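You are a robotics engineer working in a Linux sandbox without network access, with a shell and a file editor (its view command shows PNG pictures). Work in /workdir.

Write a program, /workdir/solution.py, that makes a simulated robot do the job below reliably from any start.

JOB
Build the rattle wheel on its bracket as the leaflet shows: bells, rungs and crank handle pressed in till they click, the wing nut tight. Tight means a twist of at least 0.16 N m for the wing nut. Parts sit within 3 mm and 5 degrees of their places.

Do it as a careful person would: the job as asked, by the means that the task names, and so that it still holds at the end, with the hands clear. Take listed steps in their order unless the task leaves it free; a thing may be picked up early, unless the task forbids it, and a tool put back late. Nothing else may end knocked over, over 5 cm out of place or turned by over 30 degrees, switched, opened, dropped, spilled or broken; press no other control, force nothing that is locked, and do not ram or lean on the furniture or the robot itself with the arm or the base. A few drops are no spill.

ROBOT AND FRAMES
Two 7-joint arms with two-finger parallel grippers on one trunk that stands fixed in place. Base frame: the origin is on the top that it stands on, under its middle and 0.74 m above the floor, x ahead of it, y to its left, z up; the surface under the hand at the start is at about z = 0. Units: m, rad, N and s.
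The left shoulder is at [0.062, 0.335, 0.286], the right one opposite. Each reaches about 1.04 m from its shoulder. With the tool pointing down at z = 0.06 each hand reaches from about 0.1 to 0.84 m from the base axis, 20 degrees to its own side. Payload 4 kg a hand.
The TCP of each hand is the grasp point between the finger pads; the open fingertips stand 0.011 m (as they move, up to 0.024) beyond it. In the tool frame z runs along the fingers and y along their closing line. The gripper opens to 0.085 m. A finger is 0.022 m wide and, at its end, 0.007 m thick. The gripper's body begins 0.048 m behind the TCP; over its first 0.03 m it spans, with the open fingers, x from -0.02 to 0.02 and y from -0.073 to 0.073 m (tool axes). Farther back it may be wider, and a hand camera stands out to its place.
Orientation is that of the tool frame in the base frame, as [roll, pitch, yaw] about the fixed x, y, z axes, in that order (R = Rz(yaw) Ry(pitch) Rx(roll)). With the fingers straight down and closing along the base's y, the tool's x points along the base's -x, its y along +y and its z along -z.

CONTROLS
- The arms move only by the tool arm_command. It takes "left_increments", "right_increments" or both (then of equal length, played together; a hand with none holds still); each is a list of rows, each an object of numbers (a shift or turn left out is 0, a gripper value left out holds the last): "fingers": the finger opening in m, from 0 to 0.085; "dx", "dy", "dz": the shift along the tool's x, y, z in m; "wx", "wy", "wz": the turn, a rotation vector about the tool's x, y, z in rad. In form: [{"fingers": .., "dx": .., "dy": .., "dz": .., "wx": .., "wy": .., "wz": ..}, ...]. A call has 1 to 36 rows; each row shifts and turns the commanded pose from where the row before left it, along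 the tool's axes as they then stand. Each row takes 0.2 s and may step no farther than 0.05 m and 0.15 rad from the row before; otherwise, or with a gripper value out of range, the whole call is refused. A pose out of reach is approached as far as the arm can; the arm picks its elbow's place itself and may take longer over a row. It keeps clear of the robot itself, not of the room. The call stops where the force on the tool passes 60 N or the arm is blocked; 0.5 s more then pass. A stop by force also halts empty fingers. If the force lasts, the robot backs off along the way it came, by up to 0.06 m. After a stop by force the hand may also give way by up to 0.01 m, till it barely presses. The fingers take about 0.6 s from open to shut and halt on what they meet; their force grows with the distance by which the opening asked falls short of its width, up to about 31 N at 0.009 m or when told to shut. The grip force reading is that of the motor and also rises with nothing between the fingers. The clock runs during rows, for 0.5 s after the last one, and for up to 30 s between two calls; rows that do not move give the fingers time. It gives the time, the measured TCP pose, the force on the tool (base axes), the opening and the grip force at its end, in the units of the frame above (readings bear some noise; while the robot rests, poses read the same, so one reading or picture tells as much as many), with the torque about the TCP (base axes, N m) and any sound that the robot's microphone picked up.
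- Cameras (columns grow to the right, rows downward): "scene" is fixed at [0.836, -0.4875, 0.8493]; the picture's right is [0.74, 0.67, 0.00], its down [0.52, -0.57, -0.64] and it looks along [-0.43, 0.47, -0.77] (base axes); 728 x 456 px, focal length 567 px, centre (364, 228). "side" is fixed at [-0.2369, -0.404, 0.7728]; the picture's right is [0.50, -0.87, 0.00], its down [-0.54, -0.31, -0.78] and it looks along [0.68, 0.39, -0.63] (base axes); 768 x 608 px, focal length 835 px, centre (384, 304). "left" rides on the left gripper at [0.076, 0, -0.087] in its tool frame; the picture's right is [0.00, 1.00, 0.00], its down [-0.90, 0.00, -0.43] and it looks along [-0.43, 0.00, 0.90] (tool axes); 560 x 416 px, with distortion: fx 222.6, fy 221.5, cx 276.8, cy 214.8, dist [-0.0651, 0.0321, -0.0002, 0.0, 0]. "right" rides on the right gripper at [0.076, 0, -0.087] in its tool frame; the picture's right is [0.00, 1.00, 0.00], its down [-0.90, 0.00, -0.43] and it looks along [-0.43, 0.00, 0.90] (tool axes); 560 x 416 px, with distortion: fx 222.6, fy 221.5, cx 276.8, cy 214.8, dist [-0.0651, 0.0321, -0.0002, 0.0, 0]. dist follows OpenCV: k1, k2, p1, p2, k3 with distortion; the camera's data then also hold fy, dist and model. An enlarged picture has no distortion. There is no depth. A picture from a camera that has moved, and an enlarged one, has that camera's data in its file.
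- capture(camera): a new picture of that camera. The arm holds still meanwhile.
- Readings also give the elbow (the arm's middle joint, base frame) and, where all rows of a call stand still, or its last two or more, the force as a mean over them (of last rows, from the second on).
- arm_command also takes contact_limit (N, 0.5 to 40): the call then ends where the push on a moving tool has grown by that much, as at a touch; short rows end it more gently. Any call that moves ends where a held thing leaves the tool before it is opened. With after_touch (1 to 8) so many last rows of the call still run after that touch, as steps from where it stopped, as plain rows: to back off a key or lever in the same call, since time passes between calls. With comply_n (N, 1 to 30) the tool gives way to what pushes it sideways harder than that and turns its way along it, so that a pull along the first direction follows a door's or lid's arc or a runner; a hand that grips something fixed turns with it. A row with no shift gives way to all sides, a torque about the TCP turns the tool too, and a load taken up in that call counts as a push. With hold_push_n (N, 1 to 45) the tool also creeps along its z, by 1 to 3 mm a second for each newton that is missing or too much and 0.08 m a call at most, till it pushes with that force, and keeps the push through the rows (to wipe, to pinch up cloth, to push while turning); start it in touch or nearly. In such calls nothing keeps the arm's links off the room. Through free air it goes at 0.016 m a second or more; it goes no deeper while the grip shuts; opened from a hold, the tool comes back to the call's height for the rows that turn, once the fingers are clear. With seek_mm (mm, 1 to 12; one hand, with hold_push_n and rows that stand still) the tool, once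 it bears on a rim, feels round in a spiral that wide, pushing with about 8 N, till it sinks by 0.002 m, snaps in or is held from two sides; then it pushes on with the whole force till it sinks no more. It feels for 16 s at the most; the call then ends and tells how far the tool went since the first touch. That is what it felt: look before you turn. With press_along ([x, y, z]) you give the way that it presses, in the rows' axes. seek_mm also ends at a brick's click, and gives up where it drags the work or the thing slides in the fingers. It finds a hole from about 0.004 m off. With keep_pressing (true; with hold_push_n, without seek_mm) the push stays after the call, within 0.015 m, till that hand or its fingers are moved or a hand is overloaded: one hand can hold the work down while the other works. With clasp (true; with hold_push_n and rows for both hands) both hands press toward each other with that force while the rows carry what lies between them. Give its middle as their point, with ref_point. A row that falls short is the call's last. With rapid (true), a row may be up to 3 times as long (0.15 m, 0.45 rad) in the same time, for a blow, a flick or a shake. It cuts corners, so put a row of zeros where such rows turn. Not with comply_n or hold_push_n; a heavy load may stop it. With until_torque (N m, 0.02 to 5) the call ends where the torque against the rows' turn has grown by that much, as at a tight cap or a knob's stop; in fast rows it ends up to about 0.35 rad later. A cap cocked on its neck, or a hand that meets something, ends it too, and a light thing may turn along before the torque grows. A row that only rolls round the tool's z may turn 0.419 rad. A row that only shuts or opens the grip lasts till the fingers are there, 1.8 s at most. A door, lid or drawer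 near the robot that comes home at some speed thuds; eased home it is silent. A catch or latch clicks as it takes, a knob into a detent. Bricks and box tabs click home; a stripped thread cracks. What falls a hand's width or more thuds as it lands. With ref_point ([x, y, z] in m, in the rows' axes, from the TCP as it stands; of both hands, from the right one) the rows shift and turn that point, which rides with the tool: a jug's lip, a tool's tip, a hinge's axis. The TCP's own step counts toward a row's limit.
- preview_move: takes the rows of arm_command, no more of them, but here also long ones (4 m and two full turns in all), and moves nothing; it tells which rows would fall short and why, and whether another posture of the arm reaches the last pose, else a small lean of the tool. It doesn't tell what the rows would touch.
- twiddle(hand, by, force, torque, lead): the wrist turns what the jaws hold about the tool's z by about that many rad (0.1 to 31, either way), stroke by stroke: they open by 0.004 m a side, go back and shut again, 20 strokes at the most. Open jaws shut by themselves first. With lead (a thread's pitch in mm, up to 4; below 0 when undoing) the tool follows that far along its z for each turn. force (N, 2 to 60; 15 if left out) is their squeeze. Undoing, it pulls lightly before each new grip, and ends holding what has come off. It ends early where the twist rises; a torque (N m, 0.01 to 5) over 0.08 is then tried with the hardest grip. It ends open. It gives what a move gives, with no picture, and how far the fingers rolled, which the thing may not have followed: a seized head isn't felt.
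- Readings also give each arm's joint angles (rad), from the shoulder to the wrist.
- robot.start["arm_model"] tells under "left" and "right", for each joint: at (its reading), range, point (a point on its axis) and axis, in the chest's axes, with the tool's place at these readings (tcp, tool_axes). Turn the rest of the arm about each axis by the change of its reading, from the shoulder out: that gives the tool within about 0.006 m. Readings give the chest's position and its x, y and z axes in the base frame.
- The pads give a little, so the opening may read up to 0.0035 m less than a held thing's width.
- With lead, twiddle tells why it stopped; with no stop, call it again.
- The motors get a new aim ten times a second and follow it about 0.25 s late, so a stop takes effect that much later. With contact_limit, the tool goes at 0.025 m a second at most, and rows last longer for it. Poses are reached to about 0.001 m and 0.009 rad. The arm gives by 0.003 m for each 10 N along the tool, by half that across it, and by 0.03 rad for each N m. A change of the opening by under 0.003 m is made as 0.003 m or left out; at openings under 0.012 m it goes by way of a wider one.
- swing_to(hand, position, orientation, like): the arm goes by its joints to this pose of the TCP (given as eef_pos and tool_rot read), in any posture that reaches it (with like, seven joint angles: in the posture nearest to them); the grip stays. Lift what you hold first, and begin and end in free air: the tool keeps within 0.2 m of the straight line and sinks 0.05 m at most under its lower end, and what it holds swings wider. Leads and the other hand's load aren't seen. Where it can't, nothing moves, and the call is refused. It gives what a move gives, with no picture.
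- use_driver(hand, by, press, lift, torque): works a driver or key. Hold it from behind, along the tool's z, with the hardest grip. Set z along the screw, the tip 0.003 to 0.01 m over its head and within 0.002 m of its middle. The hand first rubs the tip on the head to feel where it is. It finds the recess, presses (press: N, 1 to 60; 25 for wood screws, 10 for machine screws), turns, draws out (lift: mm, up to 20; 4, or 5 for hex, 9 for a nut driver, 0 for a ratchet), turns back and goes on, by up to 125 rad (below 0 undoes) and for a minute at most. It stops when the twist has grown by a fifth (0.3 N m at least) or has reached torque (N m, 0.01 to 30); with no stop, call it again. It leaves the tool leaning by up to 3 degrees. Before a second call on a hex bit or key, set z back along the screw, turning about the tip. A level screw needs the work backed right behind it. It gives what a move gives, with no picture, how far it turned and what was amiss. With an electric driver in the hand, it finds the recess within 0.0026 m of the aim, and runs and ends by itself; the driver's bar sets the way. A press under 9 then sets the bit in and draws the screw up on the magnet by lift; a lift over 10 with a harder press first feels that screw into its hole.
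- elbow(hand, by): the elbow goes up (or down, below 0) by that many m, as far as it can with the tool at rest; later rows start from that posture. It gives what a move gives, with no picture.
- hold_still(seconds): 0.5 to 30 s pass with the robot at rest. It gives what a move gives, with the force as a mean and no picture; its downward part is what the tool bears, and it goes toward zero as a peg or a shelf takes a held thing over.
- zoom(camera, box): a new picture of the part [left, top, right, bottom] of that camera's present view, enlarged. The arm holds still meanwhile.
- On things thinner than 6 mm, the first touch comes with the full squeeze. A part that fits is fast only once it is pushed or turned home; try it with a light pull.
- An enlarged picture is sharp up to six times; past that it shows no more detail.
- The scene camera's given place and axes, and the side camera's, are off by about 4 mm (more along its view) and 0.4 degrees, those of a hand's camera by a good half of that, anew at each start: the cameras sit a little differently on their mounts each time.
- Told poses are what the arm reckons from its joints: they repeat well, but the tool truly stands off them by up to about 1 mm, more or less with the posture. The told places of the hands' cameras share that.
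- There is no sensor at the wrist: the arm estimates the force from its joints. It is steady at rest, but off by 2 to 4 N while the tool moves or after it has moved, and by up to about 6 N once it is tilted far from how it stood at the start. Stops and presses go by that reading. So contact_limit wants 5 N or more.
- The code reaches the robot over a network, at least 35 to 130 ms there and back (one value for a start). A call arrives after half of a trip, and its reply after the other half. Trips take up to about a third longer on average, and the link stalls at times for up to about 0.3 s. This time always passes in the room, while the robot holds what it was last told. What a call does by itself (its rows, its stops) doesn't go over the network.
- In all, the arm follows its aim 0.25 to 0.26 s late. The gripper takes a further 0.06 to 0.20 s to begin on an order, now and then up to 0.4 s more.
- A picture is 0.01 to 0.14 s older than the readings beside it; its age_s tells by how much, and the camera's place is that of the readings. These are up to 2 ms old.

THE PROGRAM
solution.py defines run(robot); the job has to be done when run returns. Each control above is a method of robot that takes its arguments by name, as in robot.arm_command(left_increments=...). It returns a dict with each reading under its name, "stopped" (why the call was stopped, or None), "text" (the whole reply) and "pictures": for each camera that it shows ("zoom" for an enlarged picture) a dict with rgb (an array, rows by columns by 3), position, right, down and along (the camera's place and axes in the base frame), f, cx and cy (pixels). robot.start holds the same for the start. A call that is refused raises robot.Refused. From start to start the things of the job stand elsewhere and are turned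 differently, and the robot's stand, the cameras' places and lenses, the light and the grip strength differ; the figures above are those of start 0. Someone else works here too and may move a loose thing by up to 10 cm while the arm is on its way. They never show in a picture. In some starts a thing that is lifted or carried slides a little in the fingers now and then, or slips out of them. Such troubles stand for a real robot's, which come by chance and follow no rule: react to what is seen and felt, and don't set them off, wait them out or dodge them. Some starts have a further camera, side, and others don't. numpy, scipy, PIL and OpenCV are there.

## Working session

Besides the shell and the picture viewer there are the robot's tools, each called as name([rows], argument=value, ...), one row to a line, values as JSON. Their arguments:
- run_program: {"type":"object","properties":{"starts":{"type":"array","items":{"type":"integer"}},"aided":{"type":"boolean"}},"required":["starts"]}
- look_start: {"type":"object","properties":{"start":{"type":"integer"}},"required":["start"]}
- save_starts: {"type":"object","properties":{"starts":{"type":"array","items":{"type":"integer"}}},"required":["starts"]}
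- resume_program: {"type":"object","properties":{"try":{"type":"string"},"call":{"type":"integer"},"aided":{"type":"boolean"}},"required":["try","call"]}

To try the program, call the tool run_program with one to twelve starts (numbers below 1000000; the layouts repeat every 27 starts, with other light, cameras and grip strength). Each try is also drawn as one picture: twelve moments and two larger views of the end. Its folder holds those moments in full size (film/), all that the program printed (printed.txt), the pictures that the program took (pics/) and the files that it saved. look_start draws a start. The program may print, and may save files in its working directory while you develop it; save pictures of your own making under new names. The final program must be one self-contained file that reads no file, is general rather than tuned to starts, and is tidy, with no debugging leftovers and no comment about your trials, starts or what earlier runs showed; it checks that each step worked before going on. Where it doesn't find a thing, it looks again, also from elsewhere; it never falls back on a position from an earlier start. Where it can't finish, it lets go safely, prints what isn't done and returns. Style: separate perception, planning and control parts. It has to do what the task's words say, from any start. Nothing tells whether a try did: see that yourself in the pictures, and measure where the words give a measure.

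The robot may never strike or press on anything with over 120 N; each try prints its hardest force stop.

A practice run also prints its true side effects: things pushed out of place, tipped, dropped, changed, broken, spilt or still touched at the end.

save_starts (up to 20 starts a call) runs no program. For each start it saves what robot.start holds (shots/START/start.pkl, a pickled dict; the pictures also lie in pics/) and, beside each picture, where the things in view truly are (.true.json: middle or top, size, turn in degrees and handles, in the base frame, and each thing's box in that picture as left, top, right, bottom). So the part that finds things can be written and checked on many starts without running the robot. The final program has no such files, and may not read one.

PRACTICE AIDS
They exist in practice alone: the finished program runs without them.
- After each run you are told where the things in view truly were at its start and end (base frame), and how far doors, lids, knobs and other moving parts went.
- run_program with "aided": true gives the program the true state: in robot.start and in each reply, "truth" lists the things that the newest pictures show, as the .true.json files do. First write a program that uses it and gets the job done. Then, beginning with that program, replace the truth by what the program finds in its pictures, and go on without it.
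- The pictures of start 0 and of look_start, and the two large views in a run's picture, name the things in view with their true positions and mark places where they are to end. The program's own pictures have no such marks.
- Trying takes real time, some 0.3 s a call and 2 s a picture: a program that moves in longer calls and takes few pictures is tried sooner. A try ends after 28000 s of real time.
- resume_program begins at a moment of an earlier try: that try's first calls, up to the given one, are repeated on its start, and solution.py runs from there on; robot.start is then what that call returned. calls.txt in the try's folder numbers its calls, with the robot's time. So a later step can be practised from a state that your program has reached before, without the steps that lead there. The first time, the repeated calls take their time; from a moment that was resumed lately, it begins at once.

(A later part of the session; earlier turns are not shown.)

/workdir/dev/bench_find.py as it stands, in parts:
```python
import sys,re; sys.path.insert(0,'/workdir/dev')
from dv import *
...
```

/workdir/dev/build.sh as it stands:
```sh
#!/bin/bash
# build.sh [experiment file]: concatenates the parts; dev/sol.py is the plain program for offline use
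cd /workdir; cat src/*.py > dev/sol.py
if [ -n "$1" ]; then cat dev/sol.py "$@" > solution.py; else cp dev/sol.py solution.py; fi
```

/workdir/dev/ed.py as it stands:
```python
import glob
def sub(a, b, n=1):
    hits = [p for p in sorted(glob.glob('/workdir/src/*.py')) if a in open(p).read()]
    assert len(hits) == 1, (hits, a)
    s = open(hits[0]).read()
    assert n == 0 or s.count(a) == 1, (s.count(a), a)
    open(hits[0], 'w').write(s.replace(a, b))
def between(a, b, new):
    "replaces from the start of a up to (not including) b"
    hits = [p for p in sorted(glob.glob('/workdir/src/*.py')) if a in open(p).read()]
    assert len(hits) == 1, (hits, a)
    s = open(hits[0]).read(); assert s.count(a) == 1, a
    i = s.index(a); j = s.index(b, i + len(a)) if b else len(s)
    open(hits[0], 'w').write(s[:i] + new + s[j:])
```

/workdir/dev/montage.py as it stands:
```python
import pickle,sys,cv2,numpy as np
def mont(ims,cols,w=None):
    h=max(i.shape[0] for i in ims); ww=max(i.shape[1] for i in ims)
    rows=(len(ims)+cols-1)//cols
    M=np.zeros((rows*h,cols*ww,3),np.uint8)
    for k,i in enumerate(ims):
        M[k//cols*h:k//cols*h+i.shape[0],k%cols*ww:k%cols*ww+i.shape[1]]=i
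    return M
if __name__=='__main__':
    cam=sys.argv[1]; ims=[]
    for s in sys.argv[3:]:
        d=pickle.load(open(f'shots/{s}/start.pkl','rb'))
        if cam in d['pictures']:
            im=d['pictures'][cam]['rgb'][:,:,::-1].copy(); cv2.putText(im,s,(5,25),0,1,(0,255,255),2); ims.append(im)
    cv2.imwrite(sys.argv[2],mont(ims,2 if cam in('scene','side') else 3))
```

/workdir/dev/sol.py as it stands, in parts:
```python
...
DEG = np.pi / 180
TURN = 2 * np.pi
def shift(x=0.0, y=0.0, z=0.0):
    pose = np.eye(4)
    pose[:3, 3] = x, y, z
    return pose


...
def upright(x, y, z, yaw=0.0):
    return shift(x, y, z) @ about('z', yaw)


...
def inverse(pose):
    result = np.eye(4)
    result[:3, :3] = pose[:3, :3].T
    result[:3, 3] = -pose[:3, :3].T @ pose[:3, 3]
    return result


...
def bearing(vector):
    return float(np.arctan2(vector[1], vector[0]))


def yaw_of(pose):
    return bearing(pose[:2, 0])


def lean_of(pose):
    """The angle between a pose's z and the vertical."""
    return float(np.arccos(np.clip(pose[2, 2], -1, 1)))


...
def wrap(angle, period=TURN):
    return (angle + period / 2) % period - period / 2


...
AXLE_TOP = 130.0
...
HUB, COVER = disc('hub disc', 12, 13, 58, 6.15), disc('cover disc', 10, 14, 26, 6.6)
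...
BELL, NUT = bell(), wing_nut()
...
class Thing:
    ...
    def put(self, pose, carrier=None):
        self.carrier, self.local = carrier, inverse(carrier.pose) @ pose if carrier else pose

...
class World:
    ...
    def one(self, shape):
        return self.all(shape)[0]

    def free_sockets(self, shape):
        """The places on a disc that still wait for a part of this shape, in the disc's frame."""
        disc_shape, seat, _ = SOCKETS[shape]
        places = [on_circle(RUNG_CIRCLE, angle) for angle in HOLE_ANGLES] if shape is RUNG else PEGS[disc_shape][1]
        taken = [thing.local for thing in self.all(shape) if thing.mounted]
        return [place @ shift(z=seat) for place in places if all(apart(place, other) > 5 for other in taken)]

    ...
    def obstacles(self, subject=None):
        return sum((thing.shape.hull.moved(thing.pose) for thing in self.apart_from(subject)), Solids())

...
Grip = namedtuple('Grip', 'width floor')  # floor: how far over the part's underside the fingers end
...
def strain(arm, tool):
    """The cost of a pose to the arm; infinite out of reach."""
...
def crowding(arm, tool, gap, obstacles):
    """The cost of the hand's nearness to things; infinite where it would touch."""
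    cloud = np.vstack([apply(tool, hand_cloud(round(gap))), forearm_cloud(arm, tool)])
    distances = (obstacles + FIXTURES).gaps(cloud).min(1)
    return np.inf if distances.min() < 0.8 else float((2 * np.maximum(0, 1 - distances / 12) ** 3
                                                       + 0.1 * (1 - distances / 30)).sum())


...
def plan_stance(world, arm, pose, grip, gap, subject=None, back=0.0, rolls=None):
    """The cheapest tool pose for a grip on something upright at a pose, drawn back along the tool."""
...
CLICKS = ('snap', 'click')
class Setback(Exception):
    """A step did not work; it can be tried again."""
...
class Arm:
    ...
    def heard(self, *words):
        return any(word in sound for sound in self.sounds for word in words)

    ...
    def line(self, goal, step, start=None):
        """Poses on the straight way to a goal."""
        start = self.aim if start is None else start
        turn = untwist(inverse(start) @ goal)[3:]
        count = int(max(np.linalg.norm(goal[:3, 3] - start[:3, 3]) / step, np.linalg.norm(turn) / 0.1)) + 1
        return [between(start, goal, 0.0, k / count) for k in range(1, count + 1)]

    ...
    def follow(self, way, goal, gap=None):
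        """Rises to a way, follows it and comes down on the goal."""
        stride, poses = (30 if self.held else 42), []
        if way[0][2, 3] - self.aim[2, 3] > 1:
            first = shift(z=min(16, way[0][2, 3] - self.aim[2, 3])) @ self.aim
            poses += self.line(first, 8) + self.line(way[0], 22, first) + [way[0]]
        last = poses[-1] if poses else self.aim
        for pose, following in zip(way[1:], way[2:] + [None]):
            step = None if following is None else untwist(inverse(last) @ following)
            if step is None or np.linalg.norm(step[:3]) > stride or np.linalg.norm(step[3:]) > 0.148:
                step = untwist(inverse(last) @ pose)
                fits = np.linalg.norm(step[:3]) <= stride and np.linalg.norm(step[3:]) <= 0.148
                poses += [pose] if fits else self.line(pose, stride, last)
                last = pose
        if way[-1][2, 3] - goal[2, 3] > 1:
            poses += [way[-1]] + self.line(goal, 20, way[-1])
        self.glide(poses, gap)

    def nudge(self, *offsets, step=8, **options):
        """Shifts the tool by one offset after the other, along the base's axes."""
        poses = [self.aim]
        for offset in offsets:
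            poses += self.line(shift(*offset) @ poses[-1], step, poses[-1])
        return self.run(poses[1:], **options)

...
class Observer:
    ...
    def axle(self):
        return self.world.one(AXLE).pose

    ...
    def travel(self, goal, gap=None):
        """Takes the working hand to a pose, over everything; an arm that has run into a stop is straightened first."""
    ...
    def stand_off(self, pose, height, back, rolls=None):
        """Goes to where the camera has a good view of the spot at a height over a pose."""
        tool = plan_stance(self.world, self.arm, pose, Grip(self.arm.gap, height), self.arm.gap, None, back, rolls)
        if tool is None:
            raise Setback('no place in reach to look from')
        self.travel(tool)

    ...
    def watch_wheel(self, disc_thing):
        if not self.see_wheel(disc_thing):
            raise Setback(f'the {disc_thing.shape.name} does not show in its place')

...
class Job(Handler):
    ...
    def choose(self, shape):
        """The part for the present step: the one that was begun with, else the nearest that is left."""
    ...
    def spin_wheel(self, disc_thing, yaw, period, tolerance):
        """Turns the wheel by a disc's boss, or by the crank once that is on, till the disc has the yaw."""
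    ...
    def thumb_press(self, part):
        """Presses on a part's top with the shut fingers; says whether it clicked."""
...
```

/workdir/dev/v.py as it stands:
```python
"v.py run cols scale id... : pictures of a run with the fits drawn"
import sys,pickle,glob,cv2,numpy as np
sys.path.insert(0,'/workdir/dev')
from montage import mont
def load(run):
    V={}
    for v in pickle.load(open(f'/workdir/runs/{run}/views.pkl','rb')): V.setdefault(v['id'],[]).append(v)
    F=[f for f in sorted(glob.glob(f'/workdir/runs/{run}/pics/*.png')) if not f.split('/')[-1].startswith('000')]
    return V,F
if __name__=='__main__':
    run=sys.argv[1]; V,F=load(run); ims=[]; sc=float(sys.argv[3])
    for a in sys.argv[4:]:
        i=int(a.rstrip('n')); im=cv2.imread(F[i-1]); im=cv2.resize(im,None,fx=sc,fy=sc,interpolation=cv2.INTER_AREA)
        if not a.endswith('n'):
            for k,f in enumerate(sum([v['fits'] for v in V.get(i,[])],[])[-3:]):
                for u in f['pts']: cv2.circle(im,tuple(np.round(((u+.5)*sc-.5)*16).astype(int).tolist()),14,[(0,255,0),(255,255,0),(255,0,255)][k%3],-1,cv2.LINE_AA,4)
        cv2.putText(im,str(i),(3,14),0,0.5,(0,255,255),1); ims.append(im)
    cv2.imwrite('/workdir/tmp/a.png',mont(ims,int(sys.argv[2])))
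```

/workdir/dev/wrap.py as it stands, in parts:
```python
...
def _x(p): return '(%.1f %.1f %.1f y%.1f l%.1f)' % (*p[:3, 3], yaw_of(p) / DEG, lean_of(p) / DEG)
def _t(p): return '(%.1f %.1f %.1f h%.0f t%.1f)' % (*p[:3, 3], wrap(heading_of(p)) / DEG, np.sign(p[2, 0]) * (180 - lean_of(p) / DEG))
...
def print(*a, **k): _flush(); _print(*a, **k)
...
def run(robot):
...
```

```bash
cd /workdir; grep -n "def plan_stance" -A32 src/50_planning.py; ls runs/046_start68/film; python3 dev/v.py 046_start68 3 1.0 28 29 31
```

```text
313:def plan_stance(world, arm, pose, grip, gap, subject=None, back=0.0, rolls=None):
314-    """The cheapest tool pose for a grip on something upright at a pose, drawn back along the tool."""
315-    obstacles, outward = world.obstacles(subject), bearing(pose[:3, 3] - arm.shoulder)
316-    best, best_cost = None, np.inf
317-    for tilt in TILTS:
318-        if tilt_cost(tilt) > best_cost:
319-            continue
320-        for heading in outward + (HEADINGS if rolls is None else np.array(rolls)):
321-            tool = shift(*pose[:3, 3]) @ grasp_on(grip, heading, tilt) @ shift(z=-back)
322-            cost = tilt_cost(tilt) + pose_cost(arm, [tool], gap, obstacles, [shift(z=25) @ tool])
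323-            cost += 0.15 * abs(roll_of(arm, tool) - roll_of(arm, arm.pose))
324-            if cost < best_cost:
325-                best, best_cost = tool, cost
326-    return best
327-
328-
329-def plan_stroke(world, arm, handle, grip, angle):
330-    """A grasp on a handle of the wheel, and how much of the angle the hand can turn the wheel by."""
331-    wheel, gap, step = world.one(HUB), grip.width + ROOM_TO_CLOSE, np.sign(angle) * HEADINGS[1]
332-    centre, needed = shift(*wheel.pose[:3, 3]), int(np.ceil(angle / step))
333-    riders = sum((thing.shape.hull.moved(thing.pose) for thing in world.things
334-                  if thing.rides_on(wheel) and thing is not handle), Solids())
335-    fixed = world.obstacles(wheel)
336-    best = (np.inf, None, 0.0)
337-    for tilt, heading in itertools.product(TILTS[:6], HEADINGS):
338-        tool = shift(*handle.pose[:3, 3]) @ grasp_on(grip, heading, tilt)
339-        tools = [centre @ about('z', k * step) @ inverse(centre) @ tool for k in range(needed + 1)]
340-        strains = [max(strain(arm, each), strain(arm, shift(z=30) @ each)) for each in tools]
341-        count = int(np.argmax(np.isinf(strains + [np.inf]))) - 1
342-        if count > 0:
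343-            turned = min(count * abs(step), abs(angle))
344-            cost = tilt_cost(tilt) + max(strains[:count + 1]) + 3 * (np.ceil(abs(angle) / turned - 1e-6) - 1)
345-            if cost < best[0]:
00_0s.png
01_39s.png
02_53s.png
03_72s.png
04_88s.png
05_104s.png
06_128s.png
07_143s.png
08_168s.png
09_200s.png
10_223s.png
11_250s.png
```

View /workdir/tmp/a.png

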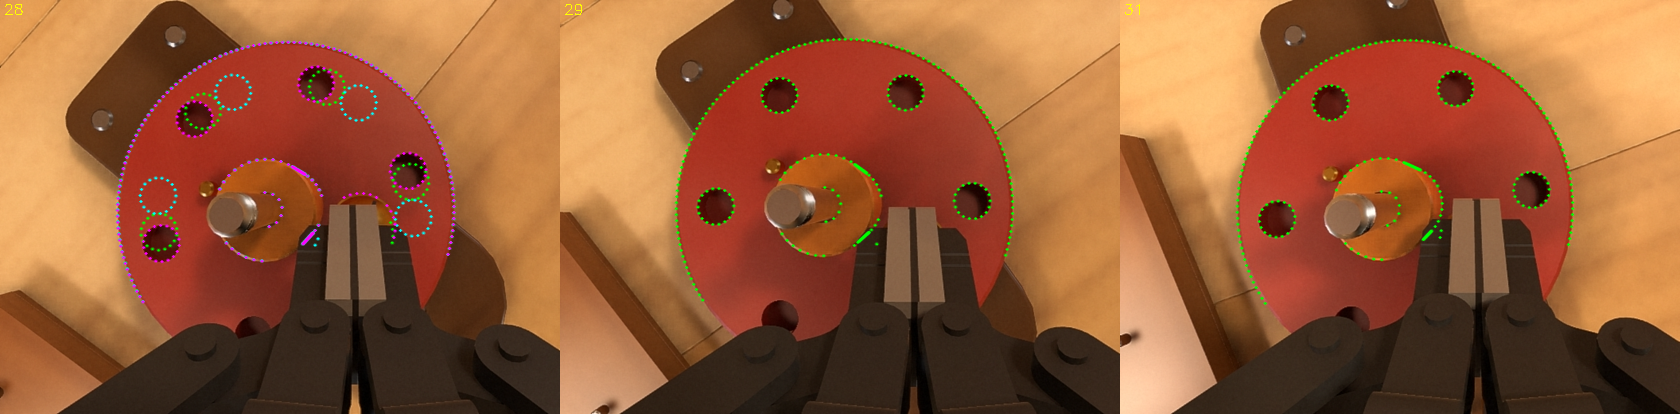

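```bash
cd /workdir; cat > tmp/x.py <<'EOF'

RESUME, AT = ('046_start68', 53), 74
def experiment(job):
    arm, w = job.arm, job.world; hub = w.one(HUB)
    hub.put(upright(700.2, -13.9, 29.4, 116 * DEG))
    part = job.choose(BELL)
    s = min(w.free_sockets(BELL), key=lambda s: np.linalg.norm((hub.pose @ s)[:2, 3] - (711, -37)))
    part.put(hub.pose @ s, hub); print(_x(part.pose))
    global TILTS
    all_t = TILTS
    for t in all_t:
        TILTS = [t]; tool = plan_stance(w, arm, part.pose, Grip(0, part.shape.height), 0, part)
        if tool is not None: print(t / DEG, _t(tool), strain(arm, tool), strain(arm, shift(z=25) @ tool), crowding(arm, tool, 0, w.obstacles(part)))
    TILTS = all_t[:3]
    print(job.thumb_press(part))
EOF
dev/build.sh tmp/x.py dev/wrap.py
```

```text
(no output)
```

resume_program(try="046_start68", call=74, aided=true)

```text
start 68: the program ran to its end; ended at 137 s after 0 calls; force stops 0; side effects: none; picture: runs/047_start68/film.png
truly, at the start (base frame, m): axle spacer middle [0.577, 0.025, 0.027], turned 95.0 degrees; hub disc middle [0.84, 0.07, 0.029], turned -97.0 degrees; cover disc middle [0.932, -0.098, 0.013], turned -51.0 degrees; nylon washer middle [0.527, 0.021, 0.029], turned 95.0 degrees; spool rung middle [0.585, -0.075, 0.037], turned 95.0 degrees; spool rung middle [0.589, -0.125, 0.037], turned 95.0 degrees; spool rung middle [0.535, -0.079, 0.037], turned 95.0 degrees; spool rung middle [0.539, -0.129, 0.037], turned 95.0 degrees; spool rung middle [0.485, -0.083, 0.037], turned 95.0 degrees; spool rung middle [0.49, -0.133, 0.037], turned 95.0 degrees; brass bell middle [0.581, -0.025, 0.034], turned 95.0 degrees; brass bell middle [0.531, -0.029, 0.034], turned 95.0 degrees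; crank handle middle [0.481, -0.033, 0.035], turned 95.0 degrees; wing nut middle [0.477, 0.017, 0.03], turned -95.0 degrees; checked napkin middle [0.29, 0.08, 0.001], its own corners [[0.438, 0.23, 0.002], [0.14, 0.23, 0.0], [0.14, -0.07, 0.0], [0.44, -0.07, 0.0]], 100% lying open
truly, at the end (base frame, m): axle spacer middle [0.699, -0.015, 0.023], turned 46.0 degrees; hub disc middle [0.7, -0.014, 0.059], turned -103.0 degrees; cover disc middle [0.932, -0.098, 0.013], turned -51.0 degrees; nylon washer middle [0.527, 0.021, 0.029], turned 95.0 degrees; spool rung middle [0.585, -0.075, 0.037], turned 95.0 degrees; spool rung middle [0.589, -0.125, 0.037], turned 95.0 degrees; spool rung middle [0.535, -0.079, 0.037], turned 95.0 degrees; spool rung middle [0.539, -0.129, 0.037], turned 95.0 degrees; spool rung middle [0.485, -0.083, 0.037], turned 95.0 degrees; spool rung middle [0.49, -0.133, 0.037], turned 95.0 degrees; brass bell middle [0.708, -0.039, 0.057], turned 104.0 degrees; brass bell middle [0.531, -0.029, 0.034], turned 95.0 degrees; crank handle middle [0.481, -0.033, 0.035], turned 95.0 degrees; wing nut middle [0.477, 0.017, 0.03], turned -95.0 degrees; parts holder middle [0.533, -0.054, 0.016], turned -175.0 degrees; rattle wheel leaflet middle [0.749, -0.295, 0.133], turned 179.0 degrees
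5122 1.7850127552976032
40.0 (704.9 -46.7 94.9 h55 t40.0) 0.08608894461508254 0.06766384036462686 1.4540916740609544
50.0 (714.1 -52.2 93.3 h100 t50.0) 0.2349535554909897 0.2399661331869034 1.8165397412929774
Traceback (most recent call last):
<run_path>.Setback: no way to reach the top of the bell

[]
```

```bash
cd /workdir; cut -c1-190 runs/047_start68/out.txt
```

```text
(711.6 -37.3 41.4 y116.0 l0.0)
    plan_stance -> None
    plan_stance -> None
    plan_stance -> None
    plan_stance -> None
29.999999999999996 (707.2 -43.5 95.7 h55 t30.0) 0.015624584994024332 0.012999262996675122 1.7850127552976032
40.0 (704.9 -46.7 94.9 h55 t40.0) 0.08608894461508254 0.06766384036462686 1.4540916740609544
50.0 (714.1 -52.2 93.3 h100 t50.0) 0.2349535554909897 0.2399661331869034 1.8165397412929774
    plan_stance -> None
    plan_stance -> None
Traceback (most recent call last):
  File "solution.py", line 2819, in run
    (_G.get('experiment') or Job.work)(job)
    ~~~~~~~~~~~~~~~~~~~~~~~~~~~~~~~~~~^^^^^
  File "solution.py", line 2683, in experiment
    print(job.thumb_press(part))
          ~~~~~~~~~~~~~~~^^^^^^
  File "solution.py", line 2541, in thumb_press
    raise Setback(f'no way to reach the top of the {part.shape.name}')
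<run_path>.Setback: no way to reach the top of the bell
```

```bash
cd /workdir; cat > tmp/x.py <<'EOF'

RESUME, AT = ('046_start68', 53), 74
def experiment(job):
    arm, w = job.arm, job.world; hub = w.one(HUB)
    hub.put(upright(700.2, -13.9, 29.4, 106 * DEG))
    part = job.choose(BELL)
    s = min(w.free_sockets(BELL), key=lambda s: np.linalg.norm((hub.pose @ s)[:2, 3] - (711, -37)))
    part.put(hub.pose @ s, hub); print(_x(part.pose))
    job.stand_off(job.axle, AXLE_TOP, 15); job.watch_wheel(hub)
    angle = wrap(bearing(arm.shoulder - job.axle[:3, 3]) - bearing((part.pose - job.axle)[:3, 3]))
    job.spin_wheel(hub, yaw_of(hub.pose) + angle, TURN, 15 * DEG)
    try: print(job.thumb_press(part))
    except Setback as e: print(e)
    if not arm.heard(*CLICKS):
        tool = arm.aim
        arm.nudge((0, 0, -15), step=4, contact_limit=8)
        for f in (20, 30, 38, 45):
            arm.run([arm.aim] * 10, hold_push_n=f, press_along=(inverse(arm.aim)[:3, :3] @ (0, 0, -1)).tolist(), keep_pressing=True)
            if arm.heard(*CLICKS): break
        arm.nudge((0, 0, 20))
EOF
dev/build.sh tmp/x.py dev/wrap.py
```

```text
(no output)
```

resume_program(try="046_start68", call=74, aided=true)

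```text
start 68: the program ran to its end; ended at 173 s after 19 calls; force stops 0; side effects: none; picture: runs/048_start68/film.png
truly, at the start (base frame, m): axle spacer middle [0.577, 0.025, 0.027], turned 95.0 degrees; hub disc middle [0.84, 0.07, 0.029], turned -97.0 degrees; cover disc middle [0.932, -0.098, 0.013], turned -51.0 degrees; nylon washer middle [0.527, 0.021, 0.029], turned 95.0 degrees; spool rung middle [0.585, -0.075, 0.037], turned 95.0 degrees; spool rung middle [0.589, -0.125, 0.037], turned 95.0 degrees; spool rung middle [0.535, -0.079, 0.037], turned 95.0 degrees; spool rung middle [0.539, -0.129, 0.037], turned 95.0 degrees; spool rung middle [0.485, -0.083, 0.037], turned 95.0 degrees; spool rung middle [0.49, -0.133, 0.037], turned 95.0 degrees; brass bell middle [0.581, -0.025, 0.034], turned 95.0 degrees; brass bell middle [0.531, -0.029, 0.034], turned 95.0 degrees; crank handle middle [0.481, -0.033, 0.035], turned 95.0 degrees; wing nut middle [0.477, 0.017, 0.03], turned -95.0 degrees; checked napkin middle [0.29, 0.08, 0.001], its own corners [[0.438, 0.23, 0.002], [0.14, 0.23, 0.0], [0.14, -0.07, 0.0], [0.44, -0.07, 0.0]], 100% lying open
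truly, at the end (base frame, m): hub disc middle [0.7, -0.014, 0.059], turned 177.0 degrees; cover disc middle [0.932, -0.098, 0.013], turned -51.0 degrees; nylon washer middle [0.527, 0.021, 0.029], turned 95.0 degrees; spool rung middle [0.585, -0.075, 0.037], turned 95.0 degrees; spool rung middle [0.589, -0.125, 0.037], turned 95.0 degrees; spool rung middle [0.535, -0.079, 0.037], turned 95.0 degrees; spool rung middle [0.539, -0.129, 0.037], turned 95.0 degrees; spool rung middle [0.485, -0.083, 0.037], turned 95.0 degrees; spool rung middle [0.49, -0.133, 0.037], turned 95.0 degrees; brass bell middle [0.677, -0.026, 0.057], turned 23.0 degrees; brass bell middle [0.531, -0.029, 0.034], turned 95.0 degrees; crank handle middle [0.481, -0.033, 0.035], turned 95.0 degrees; wing nut middle [0.477, 0.017, 0.03], turned -95.0 degrees; parts holder middle [0.533, -0.054, 0.016], turned -175.0 degrees; rattle wheel leaflet middle [0.749, -0.295, 0.133], turned 179.0 degrees; checked napkin middle [0.29, 0.08, 0.001], its own corners [[0.438, 0.23, 0.002], [0.14, 0.23, 0.0], [0.14, -0.07, 0.0], [0.44, -0.07, 0.0]], 100% lying open
(707.4 -38.9 41.4 y106.0 l0.0)
the right arm was stopped: stopped in row 6 (right hand): the arm was blocked (hand on something outside); the commanded pose is now the measured one

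[]
```

```bash
cd /workdir; cut -c1-220 runs/048_start68/out.txt
```

```text
(707.4 -38.9 41.4 y106.0 l0.0)
  #75 140s r (697.9 -16.1 168.9 h41 t10.0) n14  F[-2.3, -0.4, 0.6] Tz-0.01 g32.4 q3 0.73 q5 -0.70 q7 0.56  
      true wheel hub -73
    fit hub disc pic[1] (699.8 -13.9 29.4 y106.9 l0.0) sup 0.93 n599 d[ 0.6 -0.   0.3  0.   0.   0.9]
  #77 143s r (699.2 -14.8 114.6 h75 t9.9) n10  F[-2.5, 0.1, 0.4] Tz-0.10 g38.4 q3 0.59 q5 -0.69 q7 1.15  
  #78 144s r (699.3 -14.6 100.1 h75 t9.9) n2  F[-1.8, -0.5, 1.1] Tz-0.04 g38.4 q3 0.58 q5 -0.69 q7 1.16  
  #79 146s r (699.6 -15.0 100.0 h75 t9.9) n1  F[-1.4, -0.7, 0.3] Tz-0.01 g24.8 q3 0.58 q5 -0.69 q7 1.16  
  #80 149s r (699.4 -14.1 100.0 h-5 t9.9) n13  F[-0.2, -1.3, 0.4] Tz-0.17 g24.8 q3 0.92 q5 -0.78 q7 -0.26  
  #81 150s r (698.9 -13.8 99.8 h-5 t9.9) n1  F[-1.3, -0.6, 0.3] Tz-0.16 g38.0 q3 0.92 q5 -0.78 q7 -0.26  
  #82 151s r (698.9 -14.7 124.6 h-5 t9.9) n3  F[-2.5, -1.0, 0.0] Tz0.09 g38.0 q3 0.92 q5 -0.76 q7 -0.27  
      true wheel hub 207
    fit hub disc pic[2] (699.8 -13.9 29.5 y26.6 l0.0) sup 0.92 n478 d[0.1 0.5 0.4 0.  0.  0. ]
  #84 156s r (698.6 -15.1 129.3 h27 t4.9) n18  F[23.1, 12.8, 20.2] Tz-0.10 g8.0 q3 0.82 q5 -0.75 q7 0.26  
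  #85 158s r (696.2 -17.2 129.6 h34 t9.4) n24  F[-2.9, -0.3, -0.6] Tz0.05 g8.0 q3 0.79 q5 -0.76 q7 0.47 stopped in row 8 (right hand): the arm was blocked (hand on something outside); the commanded pose is now the  ['sto
  #86 159s r (696.1 -17.2 129.6 h34 t9.4) n1  F[-3.4, -2.0, -0.6] Tz0.06 g8.0 q3 0.79 q5 -0.76 q7 0.47  ['stops so far: 1']
  #87 160s r (697.5 -16.0 130.0 h34 t3.6) n11  F[-2.5, -0.5, 0.9] Tz0.04 g8.0 q3 0.78 q5 -0.72 q7 0.35 stopped in row 6 (right hand): the arm was blocked (hand on something outside); the commanded pose is now the  ['stop
the right arm was stopped: stopped in row 6 (right hand): the arm was blocked (hand on something outside); the commanded pose is now the measured one
  #88 162s r (697.5 -16.0 130.0 h34 t3.6) n4 contact=8 F[-1.1, -0.1, 1.3] Tz0.15 g8.0 q3 0.78 q5 -0.71 q7 0.35 stopped in row 3 (right hand): the force on the tool changed by as much as was asked; the commanded pose now 
  #89 164s r (697.4 -16.1 130.0 h34 t3.9) n10 hold_pu=20 keep_pr=True F[-8.2, -3.4, 19.1] Tz0.29 g8.0 q3 0.77 q5 -0.71 q7 0.35  ['stops so far: 2']
  #90 167s r (697.3 -16.1 130.0 h34 t4.1) n10 hold_pu=30 keep_pr=True F[-13.0, -5.7, 30.2] Tz0.00 g8.0 q3 0.77 q5 -0.70 q7 0.36  ['stops so far: 2']
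  #91 170s r (697.3 -16.1 129.9 h34 t4.3) n10 hold_pu=38 keep_pr=True F[-16.3, -7.4, 38.6] Tz0.09 g8.0 q3 0.76 q5 -0.70 q7 0.36  ['stops so far: 2']
  #92 172s r (697.3 -16.2 129.9 h34 t4.4) n10 hold_pu=45 keep_pr=True F[-19.4, -8.6, 45.8] Tz0.12 g8.0 q3 0.76 q5 -0.70 q7 0.36  ['stops so far: 2']
  #93 173s r (697.4 -16.1 129.9 h34 t4.1) n3  F[-11.5, -4.9, 21.1] Tz0.07 g8.0 q3 0.74 q5 -0.69 q7 0.35  ['stops so far: 2']
```

```bash
cd /workdir; cat > tmp/e.py <<'EOF'
import sys; sys.path.insert(0,'/workdir/dev')
from ed import *
sub("""            poses += self.line(first, 8) + self.line(way[0], 22, first) + [way[0]]
""","""            poses += self.line(first, 8) + self.line(way[0], 22, first) + [way[0]]
            if gap is not None and gap < self.gap - 3:
                self.run(poses)
                poses = []
""")
sub('''        """Rises to a way, follows it and comes down on the goal."""''','''        """Rises to a way, follows it and comes down on the goal. The fingers close only once they are up."""''')
EOF
python3 tmp/e.py; dev/build.sh tmp/x.py dev/wrap.py
```

```text
(no output)
```

resume_program(try="046_start68", call=74, aided=true)

```text
start 68: the program ran to its end; ended at 165 s after 20 calls; force stops 0; side effects: none; picture: runs/049_start68/film.png
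truly, at the start (base frame, m): axle spacer middle [0.577, 0.025, 0.027], turned 95.0 degrees; hub disc middle [0.84, 0.07, 0.029], turned -97.0 degrees; cover disc middle [0.932, -0.098, 0.013], turned -51.0 degrees; nylon washer middle [0.527, 0.021, 0.029], turned 95.0 degrees; spool rung middle [0.585, -0.075, 0.037], turned 95.0 degrees; spool rung middle [0.589, -0.125, 0.037], turned 95.0 degrees; spool rung middle [0.535, -0.079, 0.037], turned 95.0 degrees; spool rung middle [0.539, -0.129, 0.037], turned 95.0 degrees; spool rung middle [0.485, -0.083, 0.037], turned 95.0 degrees; spool rung middle [0.49, -0.133, 0.037], turned 95.0 degrees; brass bell middle [0.581, -0.025, 0.034], turned 95.0 degrees; brass bell middle [0.531, -0.029, 0.034], turned 95.0 degrees; crank handle middle [0.481, -0.033, 0.035], turned 95.0 degrees; wing nut middle [0.477, 0.017, 0.03], turned -95.0 degrees; checked napkin middle [0.29, 0.08, 0.001], its own corners [[0.438, 0.23, 0.002], [0.14, 0.23, 0.0], [0.14, -0.07, 0.0], [0.44, -0.07, 0.0]], 100% lying open
truly, at the end (base frame, m): hub disc middle [0.7, -0.015, 0.059], turned 176.0 degrees; cover disc middle [0.932, -0.098, 0.013], turned -51.0 degrees; nylon washer middle [0.527, 0.021, 0.029], turned 95.0 degrees; spool rung middle [0.585, -0.075, 0.037], turned 95.0 degrees; spool rung middle [0.535, -0.079, 0.037], turned 95.0 degrees; spool rung middle [0.539, -0.129, 0.037], turned 95.0 degrees; spool rung middle [0.485, -0.083, 0.037], turned 95.0 degrees; spool rung middle [0.49, -0.133, 0.037], turned 95.0 degrees; brass bell middle [0.677, -0.026, 0.056], turned 24.0 degrees; brass bell middle [0.531, -0.029, 0.034], turned 95.0 degrees; crank handle middle [0.481, -0.033, 0.035], turned 95.0 degrees;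 wing nut middle [0.477, 0.017, 0.03], turned -95.0 degrees; parts holder middle [0.533, -0.054, 0.016], turned -175.0 degrees; rattle wheel leaflet middle [0.749, -0.295, 0.133], turned 179.0 degrees; checked napkin middle [0.29, 0.08, 0.001], its own corners [[0.438, 0.23, 0.002], [0.14, 0.23, 0.0], [0.14, -0.07, 0.0], [0.44, -0.07, 0.0]], 100% lying open
(707.4 -38.9 41.4 y106.0 l0.0)
True

[]
```

```bash
cd /workdir; tail -n +12 runs/049_start68/out.txt | cut -c1-200
```

```text
    fit hub disc pic[2] (700.1 -13.9 29.7 y26.7 l0.0) sup 0.91 n481 d[ 0.3  0.5  0.7  0.   0.  -0.2]
  #84 153s r (699.3 -14.2 166.6 h-5 t10.0) n5  F[-1.4, 0.7, -0.6] Tz-0.06 g38.0 q3 0.93 q5 -0.74 q7 -0.29  
  #85 156s r (676.5 -24.9 103.7 h27 t0.1) n12  F[-1.6, -0.1, 0.9] Tz-0.05 g0.0 q3 0.80 q5 -0.72 q7 0.26  
    fit hub disc pic[3] (699.9 -13.8 29.4 y26.7 l0.0) sup 0.93 n549 d[0.2 0.6 0.4 0.  0.  0.1]
  #87 158s r (676.7 -25.4 99.6 h27 t0.1) n2  F[-1.2, 1.2, 1.2] Tz-0.02 g0.0 q3 0.79 q5 -0.72 q7 0.26  
  #88 159s r (677.0 -25.3 95.1 h27 t0.2) n3 contact=8 F[-2.8, -1.6, 7.5] Tz-0.02 g0.0 q3 0.79 q5 -0.72 q7 0.26  
  #89 160s r (676.8 -25.4 94.9 h27 t0.4) n2  F[-3.4, -1.3, 12.2] Tz-0.03 g0.0 q3 0.79 q5 -0.72 q7 0.27  
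  #90 161s r (677.1 -25.3 94.8 h27 t0.5) n2  F[-4.7, -1.9, 17.2] Tz-0.03 g0.0 q3 0.79 q5 -0.72 q7 0.27  
  #91 162s r (677.1 -24.9 94.6 h27 t0.7) n2  F[-4.5, -1.9, 21.9] Tz-0.06 g0.0 q3 0.79 q5 -0.72 q7 0.27  
  #92 163s r (676.8 -25.6 93.7 h27 t0.9) n2  F[-5.3, -1.1, 25.4] Tz-0.01 g0.0 q3 0.81 q5 -0.75 q7 0.28  ['heard: snap']
  #93 164s r (676.8 -25.7 93.9 h27 t0.2) n3  F[-3.7, -0.6, 9.3] Tz0.01 g0.0 q3 0.81 q5 -0.74 q7 0.27  
  #94 165s r (677.4 -25.6 100.3 h27 t0.1) n3  F[-1.7, 0.1, 1.4] Tz-0.03 g0.0 q3 0.81 q5 -0.74 q7 0.26  
True
```

```bash
cd /workdir; cat > tmp/e.py <<'EOF'
import sys; sys.path.insert(0,'/workdir/dev')
from ed import *
between("""    def thumb_press(self, part):""","""            self.travel(shift(z=10) @ tool, 0)""",'''    def pressing_stance(self, part):
        """The tool pose to press on a part from. A leaning finger jams it, so the hub is turned first if that helps."""
        def plan():
            return plan_stance(self.world, self.arm, part.pose, Grip(0, part.shape.height), 0, part)

        tool, most = plan(), (15 if part.shape is BELL else 25) * DEG
        if part.carrier.shape is HUB and (tool is None or np.pi - lean_of(tool) > most):
            near = bearing(self.arm.shoulder - self.axle[:3, 3])
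            self.spin_wheel(part.carrier, near - bearing(part.local[:3, 3]), TURN, 20 * DEG)
            tool = plan()
        if tool is None:
            raise Setback(f'no way to reach the top of the {part.shape.name}')
        return tool

    def thumb_press(self, part):
        """Presses on a part's top with the shut fingers; says whether it clicked."""
        arm = self.arm
        for _ in range(3):
            tool = self.pressing_stance(part)
''')
EOF
python3 tmp/e.py; W=170 dev/lg 046_start86 400 480 | grep -v "locate holder\|true wheel"
```

```text
  #400 601s r (577.6 -186.7 77.1 h39 t-0.2) n3  F[-0.8, -0.4, 0.3] Tz0.03 g36.5 q7 0.48  
  #401 603s r (577.5 -187.2 50.8 h39 t-0.2) n6 contact=8 F[-0.7, 0.7, 0.2] Tz0.10 g36.5 q7 0.48  
  #402 604s r (577.6 -187.3 50.9 h39 t-0.2) n1  F[-0.6, 0.6, 0.7] Tz0.11 g23.2 q7 0.48  
    fit washer pic[138] (577.7 -187.3 25.7 y24.4 l0.0) sup 0.61 n300 d[ 0.1 -0.   0.   0.   0.   0. ]
      in hand, expected (577.6 -187.3 25.7 y24.4 l0.0)
      truth nylon washer [ 577. -187.   29.] yaw -66.0 tilt 0
  #404 608s r (428.9 -17.4 161.3 h82 t-0.3) n20  F[-1.3, 0.3, -0.3] Tz-0.17 g0.0 q7 0.65 stopped in row 15 (right hand): the held thing left the tool; the commanded pose 
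washer on the axle: the washer slipped out of the fingers
  #405 608s r (429.0 -17.4 161.3 h82 t0.0) n1  F[-1.0, 0.0, -0.3] Tz-0.19 g0.0 q7 0.65  
  #406 611s r (428.6 -17.5 206.6 h82 t0.0) n6 contact=20 F[-0.9, 0.3, -0.6] Tz-0.16 g0.0 q7 0.66  
  #407 613s r (438.6 -90.5 237.3 h48 t12.1) n7  F[-1.7, -0.8, 0.9] Tz-0.12 g85.3 q7 0.35  
    fit cover disc pic[140] (400.8 15.0 87.7 y29.0 l0.0) sup 0.94 n553 d[ 0.4  0.1  0.3  0.   0.  -0.1]
    fit washer pic[141] (401.3 14.5 112.7 y0.0 l0.0) sup 0.41 n72 d[ 0.8 -0.2 -0.7  0.   0.   0. ]
    leads [[464.0, 23.0, 8.0], [440.0, 56.0, 104.0], [313.0, -121.0, 8.0], [-12.0, -95.0, 8.0], [511.0, -163.0, 26.0]] 
  #411 615s r (421.8 -0.9 183.0 h30 t14.9) n4  F[-0.6, -0.7, 0.2] Tz-0.10 g85.3 q7 -0.16  
  #413 617s r (485.7 34.9 121.3 h30 t-22.1) n6  F[-0.8, 0.4, -0.3] Tz-0.03 g85.3 q7 -0.12  
  #415 620s r (463.7 47.8 121.2 h90 t-22.0) n11  F[0.6, 1.3, -1.6] Tz0.07 g85.3 q7 0.62  
    find_part washer pic[142, 143, 144] at [464.  23.   8.] -> (458.6 24.5 0.4 y4.1 l2.5) sup 0.91 n250 ev 7.2 3.9s
      truth nylon washer [458.  24.   3.] yaw 132.0 tilt 0
  #417 627s r (438.7 -90.3 236.4 h48 t12.1) n12  F[-1.9, 0.2, 0.3] Tz-0.13 g85.3 q7 0.36  
    fit cover disc pic[146] (400.7 15.4 87.6 y29.0 l0.0) sup 0.95 n541 d[0.5 0.5 0.2 0.  0.  0. ]
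    plan_transfer cost 8.62 right pick (469.9 23.3 26.7 h175 t40.0) place (403.5 3.5 140.6 h105 t40.0) w24 2.7s
  #420 635s r (498.7 20.3 61.1 h175 t40.0) n22  F[-0.6, -1.0, 0.3] Tz-0.06 g36.5 q7 2.42  
    locate washer pic[147] (457.7 24.0 0.0 y-5.0 l0.0) sup 0.87 n238 d[-0.6 -0.4  0.   0.   0.   0. ]
  #422 636s r (485.8 21.5 46.9 h175 t39.9) n3  F[-0.2, -1.4, 0.8] Tz-0.19 g36.5 q7 2.41  
  #423 638s r (470.4 23.1 27.3 h175 t40.0) n6 contact=8 F[-0.9, -0.2, 1.1] Tz0.07 g36.5 q7 2.42  
  #424 639s r (470.6 23.1 27.6 h175 t40.0) n1  F[-1.2, -0.7, 2.7] Tz-0.04 g0.0 q7 2.42  
  #425 640s r (469.5 23.3 26.3 h175 t40.0) n1  F[-1.8, -0.2, 0.7] Tz-0.02 g36.0 q7 2.42  
washer on the axle: the fingers did not close on the washer
  #426 641s r (469.7 23.3 26.4 h175 t40.0) n1  F[-1.6, -0.1, 0.7] Tz-0.01 g42.0 q7 2.42  
  #427 644s r (470.6 22.7 70.2 h175 t39.8) n6 contact=20 F[1.8, -0.4, -3.5] Tz-0.06 g42.0 q7 2.39  
  #428 650s r (439.8 -90.4 236.9 h48 t12.2) n28  F[-0.9, 0.3, -0.8] Tz-0.15 g84.8 q7 0.36  
    fit cover disc pic[149] (400.0 15.5 93.0 y125.7 l0.0) sup 0.51 n549 d[ 0.9 -0.1  5.6  0.   0.   1.7] best of 72, first 0.40
    fit washer pic[150] (400.2 14.2 113.2 y0.0 l0.0) sup 0.40 n72 d[-0.3 -0.5 -0.2  0.   0.   0. ]
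  #432 657s r (491.9 -35.1 171.5 h-60 t-22.0) n19  F[-1.1, -2.1, 0.8] Tz-0.28 g84.8 q7 -1.09  
  #434 661s r (454.4 22.5 119.0 h30 t-8.0) n16  F[-1.4, 1.6, -1.2] Tz0.20 g85.3 q7 -0.14  
  #436 664s r (456.9 91.6 172.2 h90 t-21.9) n14  F[0.4, 2.6, -0.8] Tz-0.12 g84.8 q7 0.62  
    find_part washer pic[151, 152, 153] at [458.  24.   3.] -> (448.5 25.5 -0.2 y-6.2 l3.3) sup 0.87 n202 ev 6.0 4.3s
      truth nylon washer [448.  26.   3.] yaw 135.0 tilt 0
  #438 671s r (438.7 -90.5 236.4 h47 t11.9) n8  F[-1.6, -0.1, -0.2] Tz-0.09 g84.8 q7 0.34  
    fit cover disc pic[155] (400.5 14.7 95.7 y35.1 l0.0) sup 0.52 n561 d[-0.   0.   8.3  0.   0.   1.1] best of 72, first 0.43
    plan_transfer -> None 4.6s
    plan_rescue -> None 6.0s
    plan_push -> ok 62.4s
  #441 705s r (334.9 -437.0 429.8 h100 t-0.1) n13  F[-0.8, 2.0, -1.3] Tz-0.13 g84.8 q7 2.10  
  #442 710s l (559.9 -117.0 160.1 h-173 t0.1) n20  F[-1.6, 0.5, -0.5] Tz-0.07 g85.3 q7 2.21  
    fit holder pic[156] (548.8 -121.0 4.2 y24.7 l0.7) sup 0.85 n375 d[ 0.1  0.1 -0.3 -0.2 -0.6 -0. ]
  #444 713s l (521.2 -122.7 149.0 h-103 t-17.8) n12  F[-1.5, -0.3, -0.3] Tz-0.19 g85.3 q7 0.95  
    fit holder pic[157] (548.8 -118.6 4.5 y24.6 l0.5) sup 0.79 n342 d[ 0.1 -0.  -0.4  0.1 -0.5  0. ]
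  #446 716s l (537.9 -108.8 130.1 h-43 t-0.3) n11  F[-0.7, 0.5, -1.7] Tz0.03 g85.3 q7 0.06  
    fit holder pic[158] (546.8 -116.2 4.9 y24.7 l0.5) sup 0.88 n346 d[-0.  -0.  -0.2  0.3  0.5 -0. ]
  #448 719s l (486.8 -134.1 145.1 h17 t22.2) n12  F[-1.7, 1.2, -0.1] Tz-0.10 g85.3 q7 -1.16  
    fit holder pic[159] (542.8 -117.8 4.0 y24.6 l0.6) sup 0.85 n362 d[ 0.   0.   0.1 -0.1  0.6 -0.1]
  #450 723s l (542.0 -132.6 140.5 h87 t-0.1) n13  F[-1.8, 0.6, 0.1] Tz-0.05 g85.3 q7 -2.06  
    fit holder pic[160] (544.5 -120.2 4.5 y24.6 l0.4) sup 0.84 n352 d[ 0.   0.  -0.2 -0.3  0.4 -0. ]
    mount [0.43 2.17 3.67] [ 5.51 -0.44  1.19] (546.6 -118.8 0.6 y24.6 l0.0)
  #452 725s l (400.1 14.6 162.1 h46 t0.1) n7  F[-1.3, -0.2, -1.0] Tz-0.17 g85.3 q7 -1.26  
  #454 729s l (400.2 14.5 162.4 h-73 t0.0) n16  F[0.0, -0.6, -0.8] Tz-0.06 g85.3 q7 0.53  
    fit axle pic[161, 162] (400.9 15.2 -0.7 y89.3 l0.0) sup 0.45 n152 d[ 0.5 -0.4 -0.1  0.   0.   0. ]
  #456 734s l (496.1 72.9 47.3 h-156 t58.1) n22  F[-1.0, -1.5, -1.4] Tz-0.03 g0.0 q7 2.33  
  #457 737s l (461.5 56.7 23.4 h-156 t58.0) n9 contact=8 F[0.3, -1.2, -1.4] Tz-0.10 g0.0 q7 2.34  
  #458 739s l (481.1 12.9 23.6 h-156 t58.0) n7 contact=8 F[-0.7, -2.3, -1.6] Tz-0.16 g0.0 q7 2.28  
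  #459 741s l (516.6 28.9 47.2 h-156 t58.1) n6  F[-1.2, -1.4, -1.4] Tz-0.05 g0.0 q7 2.26  
  #460 744s l (508.6 -13.9 238.2 h-132 t12.1) n10  F[-1.6, 0.9, -0.7] Tz0.00 g85.3 q7 1.65  
    fit cover disc pic[164] (401.0 15.5 94.1 y-144.8 l0.0) sup 0.41 n557 d[-0.9 -0.4  6.7  0.   0.   1.2] best of 72, first 0.33
    fit washer pic[165] (400.7 15.0 113.8 y0.0 l0.0) sup 0.35 n98 d[0.2 0.3 0.4 0.  0.  0. ]
  #464 749s l (432.6 -77.0 171.4 h-120 t-22.1) n7  F[-2.2, 0.3, 0.6] Tz-0.11 g85.3 q7 0.94  
  #466 752s l (488.9 -31.0 116.7 h-30 t-22.1) n13  F[-0.7, -1.5, -0.7] Tz-0.13 g85.3 q7 -0.11  
  #468 754s l (425.8 5.7 178.8 h-30 t15.2) n6  F[-1.8, 1.1, 0.0] Tz-0.12 g85.3 q7 -0.18  
    find_part washer pic[166, 167, 168] at [467. -19.   3.] -> (458.4 10.0 11.1 y98.7 l85.0) sup 0.62 n161 ev 2.2 5.2s
      truth nylon washer [447.  17.   3.] yaw 126.0 tilt 0
  #470 760s l (468.2 -11.1 124.3 h-60 t-22.0) n7  F[-1.5, 0.7, -0.5] Tz-0.13 g85.3 q7 0.31  
  #472 762s l (477.6 -0.7 125.0 h-30 t-22.0) n5  F[-0.1, -0.5, 0.0] Tz-0.02 g85.3 q7 -0.06  
  #474 765s l (478.0 24.3 124.9 h30 t-21.9) n9  F[-1.8, 0.4, -2.2] Tz0.14 g85.3 q7 -0.70  
    find_part washer pic[169, 170, 171] at [456.  11.  11.] -> (448.2 17.7 -0.5 y2.7 l4.2) sup 0.85 n241 ev 6.2 4.2s
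      truth nylon washer [447.  17.   3.] yaw 126.0 tilt 0
    plan_transfer -> None 2.6s
    plan_rescue -> None 2.6s
    plan_push -> ok 29.8s
  #476 804s l (505.1 69.3 77.3 h-152 t54.6) n36  F[-1.9, -0.1, -2.0] Tz0.05 g0.0 q7 2.18 stopped in row 36 (left hand): the arm was blocked (upper arm on something outsid
  #477 808s l (331.0 444.6 429.2 h-100 t0.0) n17  F[-0.9, -0.3, -1.4] Tz0.00 g0.0 q7 2.20  ['the left upper arm leant on something, up to 5 N', 'hardest press of base, tr
  #478 811s l swing_to (382.1 444.5 430.0 h-100 t0.1) n0  F[-0.4, -0.6, -2.1] Tz-0.06 g0.0 q7 2.09  ['hardest press of base, trunk or arm so far: 61 N', 'stops so far: 1'
  #479 815s l (496.9 65.8 46.5 h-155 t57.8) n17  F[-1.6, -0.8, 0.1] Tz0.09 g0.0 q7 2.42  ['hardest press of base, trunk or arm so far: 61 N', 'stops so far: 1']
  #480 817s l (462.2 48.7 24.1 h-155 t58.2) n10 contact=8 F[-0.8, -1.6, -0.6] Tz-0.14 g0.0 q7 2.45  ['hardest press of base, trunk or arm so far: 61 N', 'stops so far: 1'
```

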